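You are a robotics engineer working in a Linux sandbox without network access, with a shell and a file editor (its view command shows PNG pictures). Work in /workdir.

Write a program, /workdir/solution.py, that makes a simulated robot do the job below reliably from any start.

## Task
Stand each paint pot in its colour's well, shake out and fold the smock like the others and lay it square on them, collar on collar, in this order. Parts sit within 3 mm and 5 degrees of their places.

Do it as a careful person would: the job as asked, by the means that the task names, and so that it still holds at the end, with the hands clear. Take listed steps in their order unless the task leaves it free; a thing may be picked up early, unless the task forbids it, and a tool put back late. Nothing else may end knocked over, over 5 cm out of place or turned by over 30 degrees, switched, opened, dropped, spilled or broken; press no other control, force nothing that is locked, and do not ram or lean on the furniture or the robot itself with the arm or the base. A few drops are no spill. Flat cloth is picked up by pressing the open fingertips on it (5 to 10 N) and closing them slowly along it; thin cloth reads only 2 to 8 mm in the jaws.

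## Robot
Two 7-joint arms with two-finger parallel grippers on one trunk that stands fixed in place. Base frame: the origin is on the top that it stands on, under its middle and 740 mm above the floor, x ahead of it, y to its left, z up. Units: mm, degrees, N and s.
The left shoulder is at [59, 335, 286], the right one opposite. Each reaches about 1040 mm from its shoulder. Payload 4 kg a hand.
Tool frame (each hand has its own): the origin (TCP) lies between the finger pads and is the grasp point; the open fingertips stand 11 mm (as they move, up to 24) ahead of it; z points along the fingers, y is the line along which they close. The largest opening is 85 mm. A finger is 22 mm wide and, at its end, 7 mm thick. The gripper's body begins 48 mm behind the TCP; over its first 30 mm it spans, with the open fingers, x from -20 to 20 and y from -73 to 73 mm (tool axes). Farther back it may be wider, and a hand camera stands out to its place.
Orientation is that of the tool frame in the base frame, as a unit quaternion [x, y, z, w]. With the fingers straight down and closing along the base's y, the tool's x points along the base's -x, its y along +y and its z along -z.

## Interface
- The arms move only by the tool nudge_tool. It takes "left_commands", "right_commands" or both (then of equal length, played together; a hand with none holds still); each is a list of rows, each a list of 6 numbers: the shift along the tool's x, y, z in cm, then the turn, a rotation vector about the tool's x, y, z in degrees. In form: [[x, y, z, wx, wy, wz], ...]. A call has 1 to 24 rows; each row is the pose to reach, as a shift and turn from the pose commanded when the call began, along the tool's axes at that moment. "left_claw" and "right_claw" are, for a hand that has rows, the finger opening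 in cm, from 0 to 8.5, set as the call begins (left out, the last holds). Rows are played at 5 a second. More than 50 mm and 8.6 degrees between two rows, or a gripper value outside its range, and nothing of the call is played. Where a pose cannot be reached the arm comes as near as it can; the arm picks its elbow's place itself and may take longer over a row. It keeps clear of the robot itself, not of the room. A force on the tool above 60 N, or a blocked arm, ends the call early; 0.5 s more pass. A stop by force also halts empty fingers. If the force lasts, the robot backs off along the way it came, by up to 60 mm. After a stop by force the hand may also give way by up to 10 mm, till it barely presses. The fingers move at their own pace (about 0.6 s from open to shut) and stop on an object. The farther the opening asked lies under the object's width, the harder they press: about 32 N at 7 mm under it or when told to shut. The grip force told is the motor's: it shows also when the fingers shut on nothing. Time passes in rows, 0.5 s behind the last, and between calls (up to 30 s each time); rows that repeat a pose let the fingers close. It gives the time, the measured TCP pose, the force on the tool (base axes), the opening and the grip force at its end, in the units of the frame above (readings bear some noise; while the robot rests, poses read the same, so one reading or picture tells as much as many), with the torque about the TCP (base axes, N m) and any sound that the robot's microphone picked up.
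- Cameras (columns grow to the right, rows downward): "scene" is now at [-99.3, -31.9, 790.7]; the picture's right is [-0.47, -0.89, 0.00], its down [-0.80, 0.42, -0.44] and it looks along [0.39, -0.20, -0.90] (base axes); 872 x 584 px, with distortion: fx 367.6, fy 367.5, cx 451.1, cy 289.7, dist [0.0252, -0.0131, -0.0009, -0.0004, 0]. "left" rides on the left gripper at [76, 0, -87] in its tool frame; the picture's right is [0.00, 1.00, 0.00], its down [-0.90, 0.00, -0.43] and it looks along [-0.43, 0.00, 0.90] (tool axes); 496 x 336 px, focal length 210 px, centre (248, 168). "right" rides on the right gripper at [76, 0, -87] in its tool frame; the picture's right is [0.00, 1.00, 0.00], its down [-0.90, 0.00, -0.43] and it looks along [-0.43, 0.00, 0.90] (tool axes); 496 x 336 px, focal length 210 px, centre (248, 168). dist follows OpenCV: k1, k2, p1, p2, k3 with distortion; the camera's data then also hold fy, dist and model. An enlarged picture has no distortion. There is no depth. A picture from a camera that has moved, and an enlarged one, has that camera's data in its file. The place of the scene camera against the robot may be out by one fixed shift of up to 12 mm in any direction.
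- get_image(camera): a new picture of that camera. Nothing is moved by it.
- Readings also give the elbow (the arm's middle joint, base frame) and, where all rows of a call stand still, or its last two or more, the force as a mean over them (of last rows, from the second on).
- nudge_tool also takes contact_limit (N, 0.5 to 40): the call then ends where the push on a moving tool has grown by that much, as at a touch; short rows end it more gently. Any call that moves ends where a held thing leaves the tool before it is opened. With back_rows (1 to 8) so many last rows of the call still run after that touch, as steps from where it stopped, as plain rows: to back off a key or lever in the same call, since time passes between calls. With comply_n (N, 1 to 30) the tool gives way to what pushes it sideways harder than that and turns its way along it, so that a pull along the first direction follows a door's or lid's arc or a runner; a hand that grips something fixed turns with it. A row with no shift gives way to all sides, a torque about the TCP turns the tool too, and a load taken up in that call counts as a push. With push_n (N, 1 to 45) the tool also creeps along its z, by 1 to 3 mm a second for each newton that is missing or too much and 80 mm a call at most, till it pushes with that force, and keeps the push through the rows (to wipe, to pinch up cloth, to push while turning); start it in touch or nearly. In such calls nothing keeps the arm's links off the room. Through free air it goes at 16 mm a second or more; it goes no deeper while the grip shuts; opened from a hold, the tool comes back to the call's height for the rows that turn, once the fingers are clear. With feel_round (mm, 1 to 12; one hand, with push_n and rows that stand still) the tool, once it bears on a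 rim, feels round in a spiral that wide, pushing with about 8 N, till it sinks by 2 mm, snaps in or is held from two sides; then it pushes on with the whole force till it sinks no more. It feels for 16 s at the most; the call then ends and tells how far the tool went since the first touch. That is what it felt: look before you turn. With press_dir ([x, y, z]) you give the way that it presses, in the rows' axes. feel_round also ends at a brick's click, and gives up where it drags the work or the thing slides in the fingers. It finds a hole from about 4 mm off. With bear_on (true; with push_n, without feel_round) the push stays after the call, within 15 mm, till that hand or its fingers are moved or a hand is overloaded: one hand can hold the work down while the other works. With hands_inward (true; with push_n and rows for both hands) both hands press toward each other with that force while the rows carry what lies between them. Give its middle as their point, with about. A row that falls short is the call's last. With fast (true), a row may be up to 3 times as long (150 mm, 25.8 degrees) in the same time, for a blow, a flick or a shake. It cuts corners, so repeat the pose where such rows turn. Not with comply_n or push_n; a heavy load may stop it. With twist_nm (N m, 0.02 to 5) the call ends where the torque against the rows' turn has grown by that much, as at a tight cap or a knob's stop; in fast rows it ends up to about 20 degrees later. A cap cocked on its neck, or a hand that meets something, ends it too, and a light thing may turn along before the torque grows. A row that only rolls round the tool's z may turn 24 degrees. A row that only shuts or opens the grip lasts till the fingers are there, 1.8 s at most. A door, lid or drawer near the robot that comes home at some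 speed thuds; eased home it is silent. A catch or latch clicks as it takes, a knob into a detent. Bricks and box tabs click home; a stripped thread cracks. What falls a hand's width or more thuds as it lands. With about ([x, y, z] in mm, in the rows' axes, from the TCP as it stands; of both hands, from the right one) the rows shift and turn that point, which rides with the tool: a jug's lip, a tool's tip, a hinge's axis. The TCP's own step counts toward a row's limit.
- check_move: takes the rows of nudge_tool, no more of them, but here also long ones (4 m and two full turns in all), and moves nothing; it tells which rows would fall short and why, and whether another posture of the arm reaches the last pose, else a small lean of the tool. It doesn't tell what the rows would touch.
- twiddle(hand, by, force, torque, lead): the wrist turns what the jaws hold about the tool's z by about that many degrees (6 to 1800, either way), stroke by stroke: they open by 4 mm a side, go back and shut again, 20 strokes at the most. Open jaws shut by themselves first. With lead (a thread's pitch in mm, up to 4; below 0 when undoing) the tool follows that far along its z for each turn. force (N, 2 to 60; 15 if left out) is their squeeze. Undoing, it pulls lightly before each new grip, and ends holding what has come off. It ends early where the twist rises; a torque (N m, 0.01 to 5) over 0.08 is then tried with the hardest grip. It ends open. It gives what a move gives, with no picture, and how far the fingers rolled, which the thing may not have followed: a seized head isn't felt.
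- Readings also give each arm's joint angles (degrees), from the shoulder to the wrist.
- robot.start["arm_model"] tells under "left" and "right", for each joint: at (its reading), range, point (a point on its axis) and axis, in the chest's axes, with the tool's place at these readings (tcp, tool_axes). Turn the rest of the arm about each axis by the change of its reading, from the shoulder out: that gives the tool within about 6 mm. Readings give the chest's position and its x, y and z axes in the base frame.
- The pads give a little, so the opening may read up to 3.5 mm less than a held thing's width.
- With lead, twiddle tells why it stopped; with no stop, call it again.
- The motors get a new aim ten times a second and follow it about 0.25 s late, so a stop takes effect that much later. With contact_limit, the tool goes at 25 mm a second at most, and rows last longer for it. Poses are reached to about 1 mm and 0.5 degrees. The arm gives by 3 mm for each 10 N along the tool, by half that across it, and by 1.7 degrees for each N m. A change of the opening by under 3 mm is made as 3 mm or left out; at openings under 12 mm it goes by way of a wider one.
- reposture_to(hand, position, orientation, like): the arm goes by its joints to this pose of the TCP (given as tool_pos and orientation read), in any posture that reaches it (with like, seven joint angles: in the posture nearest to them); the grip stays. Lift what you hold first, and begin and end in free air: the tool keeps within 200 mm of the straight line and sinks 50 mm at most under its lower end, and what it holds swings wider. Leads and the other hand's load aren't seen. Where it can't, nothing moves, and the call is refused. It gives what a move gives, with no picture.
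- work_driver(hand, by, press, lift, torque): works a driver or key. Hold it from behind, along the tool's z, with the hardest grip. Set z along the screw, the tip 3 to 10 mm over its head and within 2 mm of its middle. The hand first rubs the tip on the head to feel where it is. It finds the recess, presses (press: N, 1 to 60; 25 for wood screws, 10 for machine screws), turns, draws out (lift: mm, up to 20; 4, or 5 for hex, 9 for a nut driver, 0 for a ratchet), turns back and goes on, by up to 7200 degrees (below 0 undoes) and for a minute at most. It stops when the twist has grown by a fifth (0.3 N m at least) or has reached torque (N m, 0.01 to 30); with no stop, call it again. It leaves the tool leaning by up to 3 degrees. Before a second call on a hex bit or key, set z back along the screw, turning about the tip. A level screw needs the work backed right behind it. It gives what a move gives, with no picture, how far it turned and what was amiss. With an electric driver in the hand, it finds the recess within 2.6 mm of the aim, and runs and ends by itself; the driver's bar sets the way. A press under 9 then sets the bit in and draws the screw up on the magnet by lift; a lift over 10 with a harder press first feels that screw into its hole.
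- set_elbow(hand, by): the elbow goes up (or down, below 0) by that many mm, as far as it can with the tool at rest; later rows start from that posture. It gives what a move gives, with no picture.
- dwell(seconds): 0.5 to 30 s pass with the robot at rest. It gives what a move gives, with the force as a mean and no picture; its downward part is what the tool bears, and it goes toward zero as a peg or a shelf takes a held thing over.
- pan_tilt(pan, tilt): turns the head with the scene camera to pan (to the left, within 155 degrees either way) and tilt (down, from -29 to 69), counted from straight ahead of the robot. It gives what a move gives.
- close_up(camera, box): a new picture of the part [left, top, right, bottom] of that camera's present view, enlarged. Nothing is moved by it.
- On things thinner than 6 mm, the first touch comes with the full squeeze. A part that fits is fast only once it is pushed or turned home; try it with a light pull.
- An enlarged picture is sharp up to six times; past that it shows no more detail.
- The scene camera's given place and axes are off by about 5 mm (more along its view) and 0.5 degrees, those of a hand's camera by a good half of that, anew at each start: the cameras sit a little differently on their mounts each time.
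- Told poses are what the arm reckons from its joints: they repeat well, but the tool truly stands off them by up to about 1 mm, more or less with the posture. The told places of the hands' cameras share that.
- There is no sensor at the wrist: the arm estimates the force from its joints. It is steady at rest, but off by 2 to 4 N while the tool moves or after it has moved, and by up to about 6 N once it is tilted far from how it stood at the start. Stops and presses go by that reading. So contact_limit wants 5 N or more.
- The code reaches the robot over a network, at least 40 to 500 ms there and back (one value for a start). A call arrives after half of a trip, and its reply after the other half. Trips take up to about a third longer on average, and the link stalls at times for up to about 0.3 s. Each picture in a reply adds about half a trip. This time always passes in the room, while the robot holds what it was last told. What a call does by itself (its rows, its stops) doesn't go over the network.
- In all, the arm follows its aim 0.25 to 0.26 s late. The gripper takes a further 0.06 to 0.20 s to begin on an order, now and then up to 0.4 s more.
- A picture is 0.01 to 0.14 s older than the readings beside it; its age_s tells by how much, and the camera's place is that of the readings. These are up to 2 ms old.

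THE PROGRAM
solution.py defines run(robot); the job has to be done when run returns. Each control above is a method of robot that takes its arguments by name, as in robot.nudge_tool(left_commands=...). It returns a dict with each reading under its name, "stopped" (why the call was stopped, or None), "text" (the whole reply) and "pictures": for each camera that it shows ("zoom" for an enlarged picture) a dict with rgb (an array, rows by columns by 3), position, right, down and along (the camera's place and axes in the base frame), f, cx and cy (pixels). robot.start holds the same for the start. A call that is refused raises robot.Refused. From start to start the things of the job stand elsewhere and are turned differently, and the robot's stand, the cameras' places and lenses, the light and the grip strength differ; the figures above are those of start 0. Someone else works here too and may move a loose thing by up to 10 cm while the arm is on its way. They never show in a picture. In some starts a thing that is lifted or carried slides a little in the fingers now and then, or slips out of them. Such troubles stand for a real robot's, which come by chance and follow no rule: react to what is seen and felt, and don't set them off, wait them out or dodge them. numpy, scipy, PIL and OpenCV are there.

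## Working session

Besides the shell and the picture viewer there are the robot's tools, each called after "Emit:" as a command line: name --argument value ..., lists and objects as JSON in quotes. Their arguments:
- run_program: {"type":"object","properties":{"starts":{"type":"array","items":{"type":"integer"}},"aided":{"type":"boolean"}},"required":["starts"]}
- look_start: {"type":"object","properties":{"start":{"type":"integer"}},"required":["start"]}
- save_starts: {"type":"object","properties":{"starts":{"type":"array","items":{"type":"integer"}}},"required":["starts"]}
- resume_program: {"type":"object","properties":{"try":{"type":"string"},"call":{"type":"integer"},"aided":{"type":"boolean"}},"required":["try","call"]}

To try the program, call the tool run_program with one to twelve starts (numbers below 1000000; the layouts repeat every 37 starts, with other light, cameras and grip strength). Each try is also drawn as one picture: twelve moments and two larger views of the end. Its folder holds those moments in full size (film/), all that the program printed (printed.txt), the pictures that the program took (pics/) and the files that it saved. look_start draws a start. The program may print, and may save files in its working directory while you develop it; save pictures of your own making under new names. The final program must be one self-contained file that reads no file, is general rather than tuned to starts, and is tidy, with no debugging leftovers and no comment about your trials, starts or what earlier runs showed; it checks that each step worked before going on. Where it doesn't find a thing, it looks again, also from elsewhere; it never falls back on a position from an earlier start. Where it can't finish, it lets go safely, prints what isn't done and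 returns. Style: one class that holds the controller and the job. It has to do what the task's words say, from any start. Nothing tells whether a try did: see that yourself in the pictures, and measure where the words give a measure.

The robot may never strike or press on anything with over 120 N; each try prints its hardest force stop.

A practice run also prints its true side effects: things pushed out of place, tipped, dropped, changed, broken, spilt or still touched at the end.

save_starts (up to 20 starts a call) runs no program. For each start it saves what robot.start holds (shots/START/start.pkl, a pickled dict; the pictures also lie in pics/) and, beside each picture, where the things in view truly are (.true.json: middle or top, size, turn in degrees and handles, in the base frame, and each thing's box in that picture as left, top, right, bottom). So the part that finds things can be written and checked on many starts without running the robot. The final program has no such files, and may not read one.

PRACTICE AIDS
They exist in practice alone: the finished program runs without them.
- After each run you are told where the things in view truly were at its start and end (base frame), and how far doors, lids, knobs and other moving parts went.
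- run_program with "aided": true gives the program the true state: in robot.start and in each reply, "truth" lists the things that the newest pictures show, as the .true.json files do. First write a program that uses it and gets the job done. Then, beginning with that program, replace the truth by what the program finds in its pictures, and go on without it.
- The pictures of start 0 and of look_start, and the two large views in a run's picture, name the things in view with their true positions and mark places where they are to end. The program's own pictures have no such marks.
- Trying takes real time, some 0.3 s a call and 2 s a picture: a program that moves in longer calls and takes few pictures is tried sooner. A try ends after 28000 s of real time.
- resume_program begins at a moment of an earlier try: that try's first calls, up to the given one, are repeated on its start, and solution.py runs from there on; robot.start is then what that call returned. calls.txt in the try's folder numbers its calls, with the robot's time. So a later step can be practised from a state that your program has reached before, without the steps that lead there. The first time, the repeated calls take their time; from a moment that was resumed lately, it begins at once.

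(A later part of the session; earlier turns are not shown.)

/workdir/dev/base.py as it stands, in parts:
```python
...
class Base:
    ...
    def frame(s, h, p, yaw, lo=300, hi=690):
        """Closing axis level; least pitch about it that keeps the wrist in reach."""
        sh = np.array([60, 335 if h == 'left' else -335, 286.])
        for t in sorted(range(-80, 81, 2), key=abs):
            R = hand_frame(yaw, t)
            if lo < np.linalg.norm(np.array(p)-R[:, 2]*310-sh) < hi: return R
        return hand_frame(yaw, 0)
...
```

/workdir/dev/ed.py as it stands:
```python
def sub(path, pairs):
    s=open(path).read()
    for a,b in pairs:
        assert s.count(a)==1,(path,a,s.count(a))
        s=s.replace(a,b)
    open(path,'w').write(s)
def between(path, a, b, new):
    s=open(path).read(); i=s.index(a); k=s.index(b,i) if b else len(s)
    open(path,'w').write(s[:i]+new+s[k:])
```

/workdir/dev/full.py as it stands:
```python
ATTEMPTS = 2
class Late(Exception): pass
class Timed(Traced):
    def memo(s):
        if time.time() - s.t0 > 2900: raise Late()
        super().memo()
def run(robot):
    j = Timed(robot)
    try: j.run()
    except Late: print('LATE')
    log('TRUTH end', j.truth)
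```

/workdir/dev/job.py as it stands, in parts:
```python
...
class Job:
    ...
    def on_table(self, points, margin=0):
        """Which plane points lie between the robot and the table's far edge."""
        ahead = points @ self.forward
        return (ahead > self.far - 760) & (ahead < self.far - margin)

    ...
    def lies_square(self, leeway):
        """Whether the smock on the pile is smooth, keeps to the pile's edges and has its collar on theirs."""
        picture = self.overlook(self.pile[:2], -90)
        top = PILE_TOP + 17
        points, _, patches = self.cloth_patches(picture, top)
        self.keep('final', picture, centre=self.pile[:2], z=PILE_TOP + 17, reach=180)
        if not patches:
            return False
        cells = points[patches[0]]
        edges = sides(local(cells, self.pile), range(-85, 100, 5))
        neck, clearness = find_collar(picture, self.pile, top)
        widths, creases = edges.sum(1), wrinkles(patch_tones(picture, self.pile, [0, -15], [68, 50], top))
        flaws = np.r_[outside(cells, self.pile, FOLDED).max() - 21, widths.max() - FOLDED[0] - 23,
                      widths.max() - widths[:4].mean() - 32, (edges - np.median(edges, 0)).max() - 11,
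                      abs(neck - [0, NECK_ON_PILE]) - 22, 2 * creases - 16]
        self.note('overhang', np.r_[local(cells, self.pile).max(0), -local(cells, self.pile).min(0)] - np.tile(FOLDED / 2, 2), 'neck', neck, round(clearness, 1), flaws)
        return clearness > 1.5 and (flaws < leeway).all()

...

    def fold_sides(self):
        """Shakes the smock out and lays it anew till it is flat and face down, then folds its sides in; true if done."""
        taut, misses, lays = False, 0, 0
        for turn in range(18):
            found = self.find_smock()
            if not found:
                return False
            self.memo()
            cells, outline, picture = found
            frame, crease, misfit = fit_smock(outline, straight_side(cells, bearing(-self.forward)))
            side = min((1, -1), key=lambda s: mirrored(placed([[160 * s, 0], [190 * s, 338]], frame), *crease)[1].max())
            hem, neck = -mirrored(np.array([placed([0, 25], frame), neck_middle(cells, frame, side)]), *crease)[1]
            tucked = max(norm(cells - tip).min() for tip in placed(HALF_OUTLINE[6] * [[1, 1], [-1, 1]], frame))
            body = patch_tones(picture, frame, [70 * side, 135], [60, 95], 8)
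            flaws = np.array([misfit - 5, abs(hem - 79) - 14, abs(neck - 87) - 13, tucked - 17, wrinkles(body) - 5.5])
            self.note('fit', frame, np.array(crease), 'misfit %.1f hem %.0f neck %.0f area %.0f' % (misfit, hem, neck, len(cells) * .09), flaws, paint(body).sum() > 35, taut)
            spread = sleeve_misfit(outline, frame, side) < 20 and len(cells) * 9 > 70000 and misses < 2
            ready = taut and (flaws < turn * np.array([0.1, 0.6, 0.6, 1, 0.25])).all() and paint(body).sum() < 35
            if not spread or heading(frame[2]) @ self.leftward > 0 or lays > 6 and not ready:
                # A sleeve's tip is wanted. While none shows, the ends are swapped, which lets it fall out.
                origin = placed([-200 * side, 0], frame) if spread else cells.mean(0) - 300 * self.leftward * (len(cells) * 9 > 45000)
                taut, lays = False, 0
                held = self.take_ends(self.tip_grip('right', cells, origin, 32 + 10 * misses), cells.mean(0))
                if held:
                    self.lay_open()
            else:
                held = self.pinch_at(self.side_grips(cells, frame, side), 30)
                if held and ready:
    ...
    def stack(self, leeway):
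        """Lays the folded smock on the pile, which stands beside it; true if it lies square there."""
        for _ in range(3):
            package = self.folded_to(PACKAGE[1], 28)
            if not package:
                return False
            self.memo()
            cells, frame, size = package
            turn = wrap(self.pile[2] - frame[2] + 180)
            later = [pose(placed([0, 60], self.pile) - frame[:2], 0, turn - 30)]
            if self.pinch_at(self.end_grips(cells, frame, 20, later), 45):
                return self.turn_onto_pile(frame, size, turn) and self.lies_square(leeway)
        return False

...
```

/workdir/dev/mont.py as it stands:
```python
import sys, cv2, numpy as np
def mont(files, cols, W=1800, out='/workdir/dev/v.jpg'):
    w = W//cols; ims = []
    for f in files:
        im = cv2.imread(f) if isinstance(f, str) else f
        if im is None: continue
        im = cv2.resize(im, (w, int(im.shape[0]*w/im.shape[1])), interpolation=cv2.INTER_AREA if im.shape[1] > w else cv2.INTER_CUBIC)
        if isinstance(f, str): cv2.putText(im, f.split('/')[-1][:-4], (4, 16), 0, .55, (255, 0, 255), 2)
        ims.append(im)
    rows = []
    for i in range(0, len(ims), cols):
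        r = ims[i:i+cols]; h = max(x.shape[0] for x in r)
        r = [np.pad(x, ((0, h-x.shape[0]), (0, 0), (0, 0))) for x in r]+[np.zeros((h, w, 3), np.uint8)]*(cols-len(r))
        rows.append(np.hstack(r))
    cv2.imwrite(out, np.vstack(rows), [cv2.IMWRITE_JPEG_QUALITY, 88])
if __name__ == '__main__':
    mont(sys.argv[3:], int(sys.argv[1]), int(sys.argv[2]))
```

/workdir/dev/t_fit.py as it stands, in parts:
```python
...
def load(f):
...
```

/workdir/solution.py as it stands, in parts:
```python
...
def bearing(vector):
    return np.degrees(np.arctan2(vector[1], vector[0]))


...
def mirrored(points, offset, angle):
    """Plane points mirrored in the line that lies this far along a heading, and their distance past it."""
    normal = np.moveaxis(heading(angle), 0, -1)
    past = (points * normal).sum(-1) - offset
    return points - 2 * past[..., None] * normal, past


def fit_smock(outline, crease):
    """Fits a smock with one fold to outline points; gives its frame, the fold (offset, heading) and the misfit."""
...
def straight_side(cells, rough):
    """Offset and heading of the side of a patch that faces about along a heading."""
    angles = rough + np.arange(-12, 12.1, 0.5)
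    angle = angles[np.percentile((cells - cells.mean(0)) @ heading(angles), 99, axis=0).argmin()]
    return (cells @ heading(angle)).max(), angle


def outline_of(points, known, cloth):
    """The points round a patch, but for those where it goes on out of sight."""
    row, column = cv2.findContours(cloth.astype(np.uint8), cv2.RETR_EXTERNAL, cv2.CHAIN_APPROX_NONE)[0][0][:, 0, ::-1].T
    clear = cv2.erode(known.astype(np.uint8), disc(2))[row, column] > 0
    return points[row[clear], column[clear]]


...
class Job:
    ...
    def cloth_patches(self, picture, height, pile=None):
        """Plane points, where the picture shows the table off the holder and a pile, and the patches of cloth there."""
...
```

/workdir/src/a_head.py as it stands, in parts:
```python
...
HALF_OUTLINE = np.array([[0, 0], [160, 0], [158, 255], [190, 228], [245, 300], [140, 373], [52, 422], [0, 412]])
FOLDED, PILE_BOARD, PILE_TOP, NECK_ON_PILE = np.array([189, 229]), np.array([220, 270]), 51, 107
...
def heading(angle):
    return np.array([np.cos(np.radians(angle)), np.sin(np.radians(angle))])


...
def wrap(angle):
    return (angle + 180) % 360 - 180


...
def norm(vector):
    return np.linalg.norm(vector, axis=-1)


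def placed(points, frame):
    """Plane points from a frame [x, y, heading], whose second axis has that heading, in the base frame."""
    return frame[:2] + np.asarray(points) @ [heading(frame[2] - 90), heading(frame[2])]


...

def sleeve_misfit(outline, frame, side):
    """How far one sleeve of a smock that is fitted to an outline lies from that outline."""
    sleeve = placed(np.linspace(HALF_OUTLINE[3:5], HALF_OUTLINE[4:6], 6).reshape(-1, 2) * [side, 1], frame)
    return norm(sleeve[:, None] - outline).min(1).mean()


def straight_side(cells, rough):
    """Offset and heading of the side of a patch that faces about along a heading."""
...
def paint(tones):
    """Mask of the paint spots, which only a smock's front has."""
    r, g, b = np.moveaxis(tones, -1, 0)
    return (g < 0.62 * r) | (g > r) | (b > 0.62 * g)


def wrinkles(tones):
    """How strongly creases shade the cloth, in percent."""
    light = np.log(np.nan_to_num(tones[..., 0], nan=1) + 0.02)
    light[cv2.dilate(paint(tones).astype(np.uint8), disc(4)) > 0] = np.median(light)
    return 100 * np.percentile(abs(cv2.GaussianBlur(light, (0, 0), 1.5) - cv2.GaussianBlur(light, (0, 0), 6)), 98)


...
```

```bash
cd /workdir; cp -r src src_bak6; python - <<'E'
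import sys; sys.path.insert(0,'dev')
from ed import *
sub('src/a_head.py',[('''def sleeve_misfit(outline, frame, side):
    """How far one sleeve of a smock that is fitted to an outline lies from that outline."""
    sleeve = placed(np.linspace(HALF_OUTLINE[3:5], HALF_OUTLINE[4:6], 6).reshape(-1, 2) * [side, 1], frame)
    return norm(sleeve[:, None] - outline).min(1).mean()


''','')])
sub('src/d_cloth.py',[
('''    def fold_sides(self):''','''    def sleeve_shows(self, outline, frame, side):
        """Whether a smock's outline runs round one of its sleeves, as far as that is on the table."""
        sleeve = placed(np.linspace(HALF_OUTLINE[3:5], HALF_OUTLINE[4:6], 6).reshape(-1, 2) * [side, 1], frame)
        gaps = norm(sleeve[:, None] - outline).min(1)[self.on_table(sleeve, 10)]
        return len(gaps) > 2 and gaps.mean() < 20

    def fold_sides(self):'''),
("abs(neck - 87) - 13, tucked - 17, wrinkles(body) - 5.5])","abs(neck - 89) - 15, tucked - 17, wrinkles(body) - 7])"),
("""            spread = sleeve_misfit(outline, frame, side) < 20 and len(cells) * 9 > 70000 and misses < 2
            ready = taut and (flaws < turn * np.array([0.1, 0.6, 0.6, 1, 0.25])).all() and paint(body).sum() < 35
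            if not spread or heading(frame[2]) @ self.leftward > 0 or lays > 6 and not ready:
""","""            spread = self.sleeve_shows(outline, frame, side) and len(cells) * 9 > 70000 and misses < 2
            face_down = paint(body).sum() < 35
            ready = taut and face_down and (flaws < turn * np.array([0.1, 0.6, 0.6, 0.5, 0.25])).all()
            if not spread or heading(frame[2]) @ self.leftward > 0 or lays > 6 - 2 * face_down and not ready:
"""),
("""widths[:4].mean() - 32, (edges - np.median(edges, 0)).max() - 11,
                      abs(neck - [0, NECK_ON_PILE]) - 22,""","""widths[:4].mean() - 36, (edges - np.median(edges, 0)).max() - 14,
                      abs(neck - [0, NECK_ON_PILE]) - 23,"""),
("turn = wrap(self.pile[2] - frame[2] + 180)\n","turn = wrap(self.pile[2] - frame[2] + 178)\n"),
])
E
sed -i 's/ATTEMPTS = 2/ATTEMPTS = 3/; s/> 2900/> 5000/' dev/full.py; python dev/build.py; python dev/lint.py dev/job.py; cat dev/t_mock.py | head -70; cat src/b_core.py
```

```text
unused globals {'Job'}
missing attrs set()
unused methods {'__init__', 'run'}
long lines [458, 459, 909, 1170, 1189, 1265, 1457, 1463, 1498, 1561, 1609]
"""plays the last stage on a robot that just follows, and reports gaps, rolls and leans"""
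import sys,pickle,glob
sys.path.insert(0,'/workdir/dev')
from job import *
from data import shot
np.set_printoptions(precision=0,suppress=True,linewidth=220)
class Mock(Job):
    def __init__(s,n):
        st,T=shot(n)
        class R: start=st
        Job.__init__(s,R)
        pb=T['pots board'][0]; a=pb['yaw']-90; s.forward=heading(a); s.leftward=across(s.forward); PB=np.array(pb['centre'][:2])
        s.far=PB@s.forward+209; s.left=PB@s.leftward+514
        s.wells={c:PB+s.spot(u,v) for c,(u,v) in zip(COLOURS,[(-112,-58),(-52,58),(-112,58),(-112,0),(-52,-58)])}; s.seated=set(COLOURS)
        top=[t for t in T.get('folded smock',[]) if t['centre'][2]>30]
        s.pile=np.r_[top[0]['centre'][:2],wrap(top[0]['yaw']+90)] if top else None
        s.P={h:s.rest_pose(h) for h in HANDS}; s.state={h+'_wrist_force':[0,0,7] for h in HANDS}; s.V=V
    def where(s,h): return s.P[h].copy()
    def width(s,h): return 3
    def grip(s,*a,**k): pass
    def raise_elbow(s,h): pass
    def unwind(s,h): s.P[h]=s.rest_pose(h)
    def look(s,c): return None
    def find_pile(s): s.overlook(s.pile[:2],-90); print('    pile',s.pile); return True
    def lies_square(s,l): s.overlook(s.pile[:2],-90); return True
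    def folded_to(s,length,height):
        a=bearing(s.forward)
        frame=np.r_[s.lane()+211*s.leftward,a-90] if length<300 else np.r_[s.spot(s.far-118,s.holder()@s.leftward-130),a-90]
        cells=placed((grid((0,0),1,1/40).reshape(-1,2)+[0,1])*[90,length/2]*([.87,1] if length>300 else 1),frame); s.overlook(cells.mean(0))
        return cells,frame,np.array([180,length])
    def note(s,*a):
        if s.V: print('   ',*a)
    def play(s,paths,claws=None,**o):
        g=[];R={h:[] for h in paths};S={h:[] for h in paths}
        for i in range(len(next(iter(paths.values())))):
            for h in paths: s.P[h]=paths[h][i]; R[h].append(s.posture(h,s.P[h])[3]); S[h].append(s.slack(h,s.P[h]).min())
            g.append(s.gap(s.P))
        bad=min(g)<35 or any(min(S[h])<-8 or max(map(abs,R[h]))>165 for h in paths)
        if s.V or bad: print('  !' if bad else '   ','n',len(g),'gap',round(min(g)),*[f'{h[0]} {s.P[h]} roll {min(R[h]):.0f}..{max(R[h]):.0f} slack {min(S[h]):.0f}' for h in paths])
V=len(sys.argv)>2
for st in (range(37) if sys.argv[1]=='all' else sys.argv[1].split(',')):
    j=Mock(st)
    if j.pile is None: continue
    print('start',st,'holder',j.holder(),'pile',j.pile)
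    j.check_wells=None
    ok=j.fold_hem(); home=j.pile
    pack=j.folded_to(211,28); j.find_pile(); ok=[ok,j.slide_pile(j.landing(*pack[1:])), j.stack(0), j.slide_pile(home)]
    if not all(ok) or norm(j.pile[:2]-home[:2])>10: print('   FAIL',ok,j.pile-home)

class Job:
    """The controller and the job."""

    def __init__(self, robot):
        self.robot = robot
        self.state = robot.start
        chest = np.array(self.state['chest position'])
        models = self.state['arm_model']
        self.shoulder = {h: chest + [*models[h]['point'][0][:2], models[h]['point'][1][2]] for h in HANDS}
        self.handed = {h: np.sign(models[h]['axis'][0][2]) for h in HANDS}
        self.table_colour = {}
        self.mount_error = {}
        self.scene_shift = np.zeros(3)
        self.last_hand, self.lid_width = 'right', 2 * LID_RADIUS
        self.forward = self.leftward = self.far = None
        self.left = -np.inf
        self.wells, self.pots, self.seated = {}, {}, set()
        self.pile = self.smock = None
        self.blocked, self.mistaken = [], []

    # ---------------------------------------------------------------- arms

    def call(self, control, **arguments):
        reply = getattr(self.robot, control)(**arguments)
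        if 'left_tool_pos' in reply:
            self.state = reply
        return reply

    def where(self, hand):
        frame = Rotation.from_quat(self.state[hand + '_orientation']).as_matrix()
        return pose_of(np.array(self.state[hand + '_tool_pos']) + TCP_TO_TIP * frame[:, 2], frame)

    def width(self, hand):
        return self.state[hand + '_grip_width']

    def posture(self, hand, p):
        """Elbow, wrist and the wrist's bend and roll at a pose, with the elbow at its highest."""
        fingers = axes(p)[:, 2]
        wrist = p[:3] - WRIST_TO_TIP * fingers
        span = wrist - self.shoulder[hand]
        length = np.clip(norm(span), UPPER_ARM - FOREARM + 1, UPPER_ARM + FOREARM - 1)
        corner = np.arccos((UPPER_ARM ** 2 + length ** 2 - FOREARM ** 2) / (2 * UPPER_ARM * length))
        rise = np.arctan2(span[2], norm(span[:2])) + corner
        elbow = self.shoulder[hand] + UPPER_ARM * np.r_[np.cos(rise) * heading(bearing(span)), np.sin(rise)]
        bend = np.degrees(np.arccos(np.clip(fingers @ (wrist - elbow) / norm(wrist - elbow), -1, 1)))
        return elbow, wrist, bend, wrap(p[3] - bearing(span))

    def slack(self, hand, p):
        """By how much a pose keeps inside each of the arm's limits."""
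        _, wrist, bend, _ = self.posture(hand, p)
        span = wrist - self.shoulder[hand]
        return np.array([norm(span) - 268, 705 - norm(span), norm(span[:2]) - 200, 3 * (111 - bend),
                         norm(wrist[:2] - self.shoulder[OTHER[hand]][:2]) - 200, norm(wrist[:2]) - 90])

    def in_reach(self, hand, p):
        return self.slack(hand, p).min() > 0

    def wall_room(self, p):
        """By how much the wrist keeps off the wall on the left; it needs more where the elbow is near the wall too."""
        wrist = p[:3] - WRIST_TO_TIP * axes(p)[:, 2]
        return self.left - wrist[:2] @ self.leftward - (210 if self.by_wall('left') else 130)

    def by_wall(self, hand):
        return self.left - self.shoulder[hand][:2] @ self.leftward < 175

    def gap(self, poses):
        """The least distance between the two arms, each taken as a chain of balls."""
        balls = []
        for hand, p in poses.items():
            joints = [self.shoulder[hand] * [1, 1, 0], self.shoulder[hand], *self.posture(hand, p)[:2], p[:3] - 150 * axes(p)[:, 2]]
            balls.append(np.vstack([np.linspace(joints[:-1], joints[1:], 9).reshape(-1, 3), p[:3] + HAND_BALLS[:, :3] @ axes(p).T]))
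        radii = np.r_[np.full(36, ARM_RADIUS), HAND_BALLS[:, 3]]
        return (norm(balls[0][:, None] - balls[1]) - radii[:, None] - radii).min()

    def feasible(self, poses):
        """The poses, leaned by as little as brings them in reach and keeps the arms apart."""
        poses = {h: self.reachable(h, p) for h, p in poses.items()}
        if len(poses) == 1 or self.gap(poses) > ARM_GAP - 3:
            return poses

        def leaned(leans):
            return {h: pose_of(p[:3], swing(lean) @ axes(p)) for (h, p), lean in zip(poses.items(), leans.reshape(2, 2))}

        def strain(leans):
            slack = [self.slack(h, p) - 4 for h, p in leaned(leans).items()]
            return np.r_[leans / 5, np.minimum(np.r_[self.gap(leaned(leans)) - ARM_GAP, np.ravel(slack)], 0)]

        return leaned(least_squares(strain, np.zeros(4), x_scale=10, max_nfev=20).x)

    def reachable(self, hand, p):
        """The pose, leaned off the wall and to or from the shoulder by as little as brings it in reach."""
        outward = heading(bearing(p[:2] - self.shoulder[hand][:2]))
        frame = swing(self.leftward * np.clip(np.degrees(-self.wall_room(p) / WRIST_TO_TIP), 0, 25)) @ axes(p)
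        for angle in sorted(range(-50, 86, 2), key=abs):
            leaned = pose_of(p[:3], swing(outward * angle) @ frame)
            if self.in_reach(hand, leaned):
                return leaned
        return p

    def between(self, hand, a, b, share):
        """A pose on the way from a to b; the wrist turns the way that stays inside its range."""
        roll = [self.posture(hand, p)[3] for p in (a, b)]
        swept = wrap((b[3] - roll[1]) - (a[3] - roll[0]))
        step = b - a
        step[3] = roll[1] - roll[0] + swept
        return a + share * step

    def rows(self, ways, step, turn):
        """Poses of equal number for the hands, through their waypoints, in steps that the arm takes."""
        path = [{h: self.where(h) for h in ways}]

        def steps(goals, slack):
            first, last = path[-1], self.feasible(goals)
            count = max(1, int(np.ceil(max(self.stride(first[h], last[h], step, turn) for h in ways) - slack)))
            return [{h: self.between(h, first[h], last[h], (i + 1) / count) for h in ways} for i in range(count)]

        for waypoints in zip(*ways.values()):
            for marks in steps(dict(zip(ways, waypoints)), 0):
                path += steps(marks, 0.05)
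        return {h: [row[h] for row in path[1:]] for h in ways}

    @staticmethod
    def stride(a, b, step, turn):
        first, second = axes(a), axes(b)
        shift = norm(b[:3] - a[:3] - TCP_TO_TIP * (second[:, 2] - first[:, 2]))
        angle = np.degrees(np.arccos(np.clip((np.trace(first.T @ second) - 1) / 2, -1, 1)))
        return max(shift / step, angle / turn)

    def play(self, paths, claws=None, **options):
        """Plays poses as rows; returns why the robot stopped, if it did."""
        for first in range(0, len(next(iter(paths.values()))), 24):
            arguments = dict(options)
            for hand, path in paths.items():
                here = self.where(hand)
                frame = axes(here)
                arguments[hand + '_commands'] = [
                    [*(frame.T @ (p[:3] - here[:3] - TCP_TO_TIP * (axes(p)[:, 2] - frame[:, 2])) / 10).tolist(),
                     *Rotation.from_matrix(frame.T @ axes(p)).as_rotvec(degrees=True).tolist()]
                    for p in path[first:first + 24]]
                if claws and hand in claws:
                    arguments[hand + '_claw'] = claws[hand] / 10
            try:
                stopped = self.call('nudge_tool', **arguments)['stopped']
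            except self.robot.Refused as refusal:
                stopped = str(refusal)
            if stopped:
                return stopped
        return None

    def move(self, ways, claws=None, step=44, turn=7.5, rest=0, **options):
        """Takes hands through waypoints; true if they arrive."""
        ways = {h: [w] if isinstance(w, np.ndarray) else w for h, w in ways.items()}
        paths = {h: path + path[-1:] * rest for h, path in self.rows(ways, step, turn).items()}
        if self.play(paths, claws, **options):
            return False
        return all(self.stride(self.where(h), path[-1], 12, 4) < 1 for h, path in paths.items())

    def grip(self, claws, rows=1, **options):
        arguments = {h + '_commands': [[0] * 6] * rows for h in claws}
        arguments.update({h + '_claw': width / 10 for h, width in claws.items() if width is not None})
        return self.call('nudge_tool', **arguments, **options)

    def raise_elbow(self, hand):
        """Brings back an elbow that has drifted to the side or behind the shoulder, or a wrist that has bent over."""
        here, joints = self.where(hand), self.state[hand + '_joint angles']
        drift = self.state[hand + '_elbow'] - self.posture(hand, here)[0]
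        astray = joints[5] < 0 or joints[1] < 3 and here[2] > 300 or self.by_wall(hand) and drift[:2] @ self.leftward > 18
        if astray and self.state[hand + '_gripper_force'] < 5:
            self.unwind(hand)
        elif norm(drift) > 90:
            try:
                self.call('set_elbow', hand=hand, by=250)
            except self.robot.Refused:
                pass

    def travel(self, hand, goal, claw=None, height=130):
        """Takes one hand to a pose, over the things on the table."""
        self.raise_elbow(hand)
        here = self.where(hand)
        way = [goal]
        if norm(goal[:2] - here[:2]) > 15 or abs(wrap(goal[3] - here[3])) > 15:
            way = [pose(p, height, p[3], p[4:]) for p in (here, goal) if p[2] < height - 5] + way
        return self.move({hand: way}, None if claw is None else {hand: claw})

    def rest_pose(self, hand):
        """Where a hand waits: high over the table, clear of the pots and of the wall on the left."""
        base = self.shoulder[hand][:2]
        middle = self.holder() @ self.leftward
        side = min(middle + 380, self.left - 150) if hand == 'left' else middle - 420
        offset = np.clip(side - base @ self.leftward, *((-60, 300) if hand == 'left' else (-300, 0)))
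        point = base + self.spot(np.sqrt(420 ** 2 - offset ** 2), offset)
        return pose(point, 330, bearing(point - base))

    def park(self, hand):
        goal = self.rest_pose(hand)
        if norm(self.where(hand)[:3] - goal[:3]) > 40 and (self.by_wall(hand) or not self.travel(hand, goal, 85)):
            self.unwind(hand)

    def unwind(self, hand):
        """Goes by the joints to the rest pose, with the elbow up and off the wall, and the wrist in mid range."""
        here, goal = self.where(hand), self.rest_pose(hand)
        if here[2] < 170:
            self.move({hand: pose(here, 180, here[3], here[4:])})
        elbow, _, bend, _ = self.posture(hand, goal)
        slope = np.degrees(np.arccos((elbow - self.shoulder[hand])[2] / UPPER_ARM))
        aside = 25 * self.by_wall(hand)
        joints = [self.handed[hand] * (goal[3] - aside), slope, aside, 180 - bend - slope, 0, bend, 0]
        try:
            self.call('reposture_to', hand=hand, position=(goal[:3] + [0, 0, TCP_TO_TIP]).tolist(),
                      orientation=Rotation.from_matrix(axes(goal)).as_quat().tolist(), like=list(map(float, joints)))
        except self.robot.Refused:
            self.move({hand: goal})

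    # ---------------------------------------------------------------- cameras

    def camera_pose(self, hand, point, height, yaw, pitch=0):
        """The pose that puts a hand's camera at this height over a point."""
        p = pose(point, height, yaw, heading(yaw) * pitch)
        for _ in range(3):
            p[:3] = np.r_[point, height] - axes(p) @ CAMERA_FROM_TIP
            p = self.reachable(hand, p)
        return p

    def view_pose(self, hand, point, height, yaw):
        """A pose whose camera, at this height, has a point in the middle of its free view, from as steeply as it can."""
        outward = heading(bearing(point[:2] - self.shoulder[hand][:2]))
        poses = []
        for angle in sorted(range(-30, 50, 2), key=abs):
            frame = swing(outward * angle) @ axes(pose(point, 0, yaw, heading(yaw) * 5))
            sight = frame @ [-0.16, 0, 1]
            poses.append(pose_of(point + sight / sight[2] * (height - point[2]) - frame @ CAMERA_FROM_TIP, frame))
        return next((p for p in poses if self.in_reach(hand, p)), poses[0])

    def corrected(self, picture, error):
        """A hand camera's picture with the error of its mount (shift, turn; camera axes) taken out."""
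        frame = np.array([picture[k] for k in ('right', 'down', 'along')]).T
        right, down, along = (frame @ Rotation.from_rotvec(error[3:], degrees=True).as_matrix()).T
        return dict(picture, position=picture['position'] + frame @ error[:3], right=right, down=down, along=along)

    def prepared(self, camera, picture, whole):
        """Adds a picture's colours as shares of the table's, which takes out the light and the cast."""
        rgb = cv2.GaussianBlur(picture['rgb'].astype(np.float32), (0, 0), 0.7)
        if whole:
            points = grid((200, -100), 900, 15)
            bare = norm(points - [150, -100]) < 450 if self.far is None else self.on_table(points, 20)
            seen = sample(dict(picture, tones=rgb), lifted(points, 0))[bare]
            r, g, b = seen.T
            seen = seen[(r < 1.14 * g) & (r > 0.75 * g) & (b > 0.68 * g) & (b < 1.1 * g) & (g > 70)]
            if len(seen) > 60 or camera not in self.table_colour:
                self.table_colour[camera] = np.median(seen if len(seen) else rgb.reshape(-1, 3), 0)
        picture = dict(picture, tones=rgb / self.table_colour[camera])
        if camera == 'scene':
            return dict(picture, position=picture['position'] + self.scene_shift)
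        return self.corrected(picture, self.mount_error[camera]) if camera in self.mount_error else picture

    def look(self, camera):
        picture = self.prepared(camera, self.call('get_image', camera=camera)['pictures'][camera], True)
        if camera != 'scene':
            picture['tones'][int(CLEAR_ROWS * len(picture['tones'])):] = np.nan
        return picture

    def enlarge(self, camera, picture, point, reach):
        """A close-up of what lies within reach of a point that the picture shows."""
        corners = project(picture, lifted(grid(point, reach, 2 * reach), point[2])).reshape(-1, 2)
        size = picture['tones'].shape[1::-1]
        low = np.clip(corners.min(0), 0, np.subtract(size, 24))
        box = [*low, *np.clip(corners.max(0), low + 24, size)]
        reply = self.call('close_up', camera=camera, box=[int(x) for x in box])
        return self.prepared(camera, reply['pictures']['zoom'], False)

    # ---------------------------------------------------------------- the table

    def on_table(self, points, margin=0):
        """Which plane points lie between the robot and the table's far edge."""
        ahead = points @ self.forward
        return (ahead > self.far - 760) & (ahead < self.far - margin)

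    def spot(self, ahead, aside):
        """The plane point with these coordinates along the table's axes."""
        return ahead * self.forward + aside * self.leftward

    def find_table(self, picture):
        """Finds the table's far edge and its axes; true if a long straight edge shows."""
        points = grid((200, -150), 1100, 4)
        tones = sample(picture, lifted(points, 0))
        top = np.any(blobs(tidy(coloured(tones, 'table'), 2, 4))[:2], 0)
        inside = cv2.erode(np.isfinite(tones[..., 0]).astype(np.uint8), disc(4)) > 0
        border = points[rim(top) & inside]
        best = 0
        for angle in np.arange(-60, 60, 0.25):
            counts, steps = np.histogram(border @ heading(angle), np.arange(250, 1000, 3))
            counts = np.convolve(counts, [1, 2, 1], 'same')
            if counts.max() > best:
                best, self.forward, self.far = counts.max(), heading(angle), steps[counts.argmax()] + 3.5
        self.leftward = across(self.forward)
        return best > 100

    def find_wall(self, picture):
        """Takes the wall on the left to stand where the table ends, as far as pictures have shown it."""
        points = grid((200, 100), 800, 4)
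        bare = tidy(coloured(sample(picture, lifted(points, 0)), 'table'), 1, 6) & self.on_table(points, 30)
        if bare.any():
            self.left = max(self.left, np.percentile(points[bare] @ self.leftward, 99.7))
```

```bash
cd /workdir; cat dev/build.py; python dev/build.py dev/full.py; python -c "import ast;ast.parse(open('solution.py').read())"; cd dev; python - <<'E'
from t_fit import *
for f in ['046_start96/345','046_start96/450','046_start96/376','046_start105/199']:
    j,p=load(f'/workdir/runs/{f}_smock.pkl')
    points,known,patches=j.cloth_patches(p,8,p['pile'])
    cells=points[patches[0]]; outline=outline_of(points,known,patches[0])
    frame,crease,misfit=fit_smock(outline,straight_side(cells,bearing(-j.forward)))
    side = min((1, -1), key=lambda s: mirrored(placed([[160 * s, 0], [190 * s, 338]], frame), *crease)[1].max())
    print(f,j.sleeve_shows(outline,frame,side))
E
```

```text
import sys, glob
src=''.join(open(f).read() for f in sorted(glob.glob('/workdir/src/*.py')))
open('/workdir/dev/job.py','w').write(src)
if len(sys.argv)>1:
    if sys.argv[1]=='final': open('/workdir/solution.py','w').write(src)
    else: open('/workdir/solution.py','w').write(src+'\n'+open('/workdir/dev/trace.py').read()+open('/workdir/dev/res.py').read()+'\n'+open(sys.argv[1]).read())
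046_start96/345 False
046_start96/450 True
046_start96/376 True
046_start105/199 True
```

```bash
cd /workdir/dev; python - <<'E'
from t_fit import *
for f in ['046_start96/345','046_start96/450']:
    j,p=load(f'/workdir/runs/{f}_smock.pkl')
    points,known,patches=j.cloth_patches(p,8,p['pile'])
    cells=points[patches[0]]; outline=outline_of(points,known,patches[0])
    frame,crease,misfit=fit_smock(outline,straight_side(cells,bearing(-j.forward)))
    side = min((1, -1), key=lambda s: mirrored(placed([[160 * s, 0], [190 * s, 338]], frame), *crease)[1].max())
    sleeve = placed(np.linspace(HALF_OUTLINE[3:5], HALF_OUTLINE[4:6], 6).reshape(-1, 2) * [side, 1], frame)
    print(norm(sleeve[:, None] - outline).min(1), j.far-sleeve@j.forward, j.far-(outline@j.forward).max())
E
```

```text
[11. 86. 16. 82. 32. 57. 50. 33. 68. 14. 86. 10.] [  5. -60.  -8. -41. -21. -22. -34.  -4. -47.  15. -60.  34.] 8.05210113107944
[11. 78.  6. 64. 24. 40. 42. 21. 60. 16. 78. 11.] [ 15. -46.   2. -26. -10.  -6. -22.  13. -34.  33. -46.  53.] 8.310510793375613
```

```bash
cd /workdir; python - <<'E'
import sys; sys.path.insert(0,'dev')
from ed import *
sub('src/d_cloth.py',[('''        gaps = norm(sleeve[:, None] - outline).min(1)[self.on_table(sleeve, 10)]
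        return len(gaps) > 2 and gaps.mean() < 20
''','''        return (norm(sleeve[:, None] - outline).min(1) * self.on_table(sleeve, 10)).mean() < 20
''')])
E
python dev/build.py dev/full.py; python dev/lint.py dev/job.py
```

```text
unused globals {'Job'}
missing attrs set()
unused methods {'__init__', 'run'}
long lines [458, 459, 909, 1170, 1189, 1265, 1456, 1462, 1497, 1560, 1608]
```

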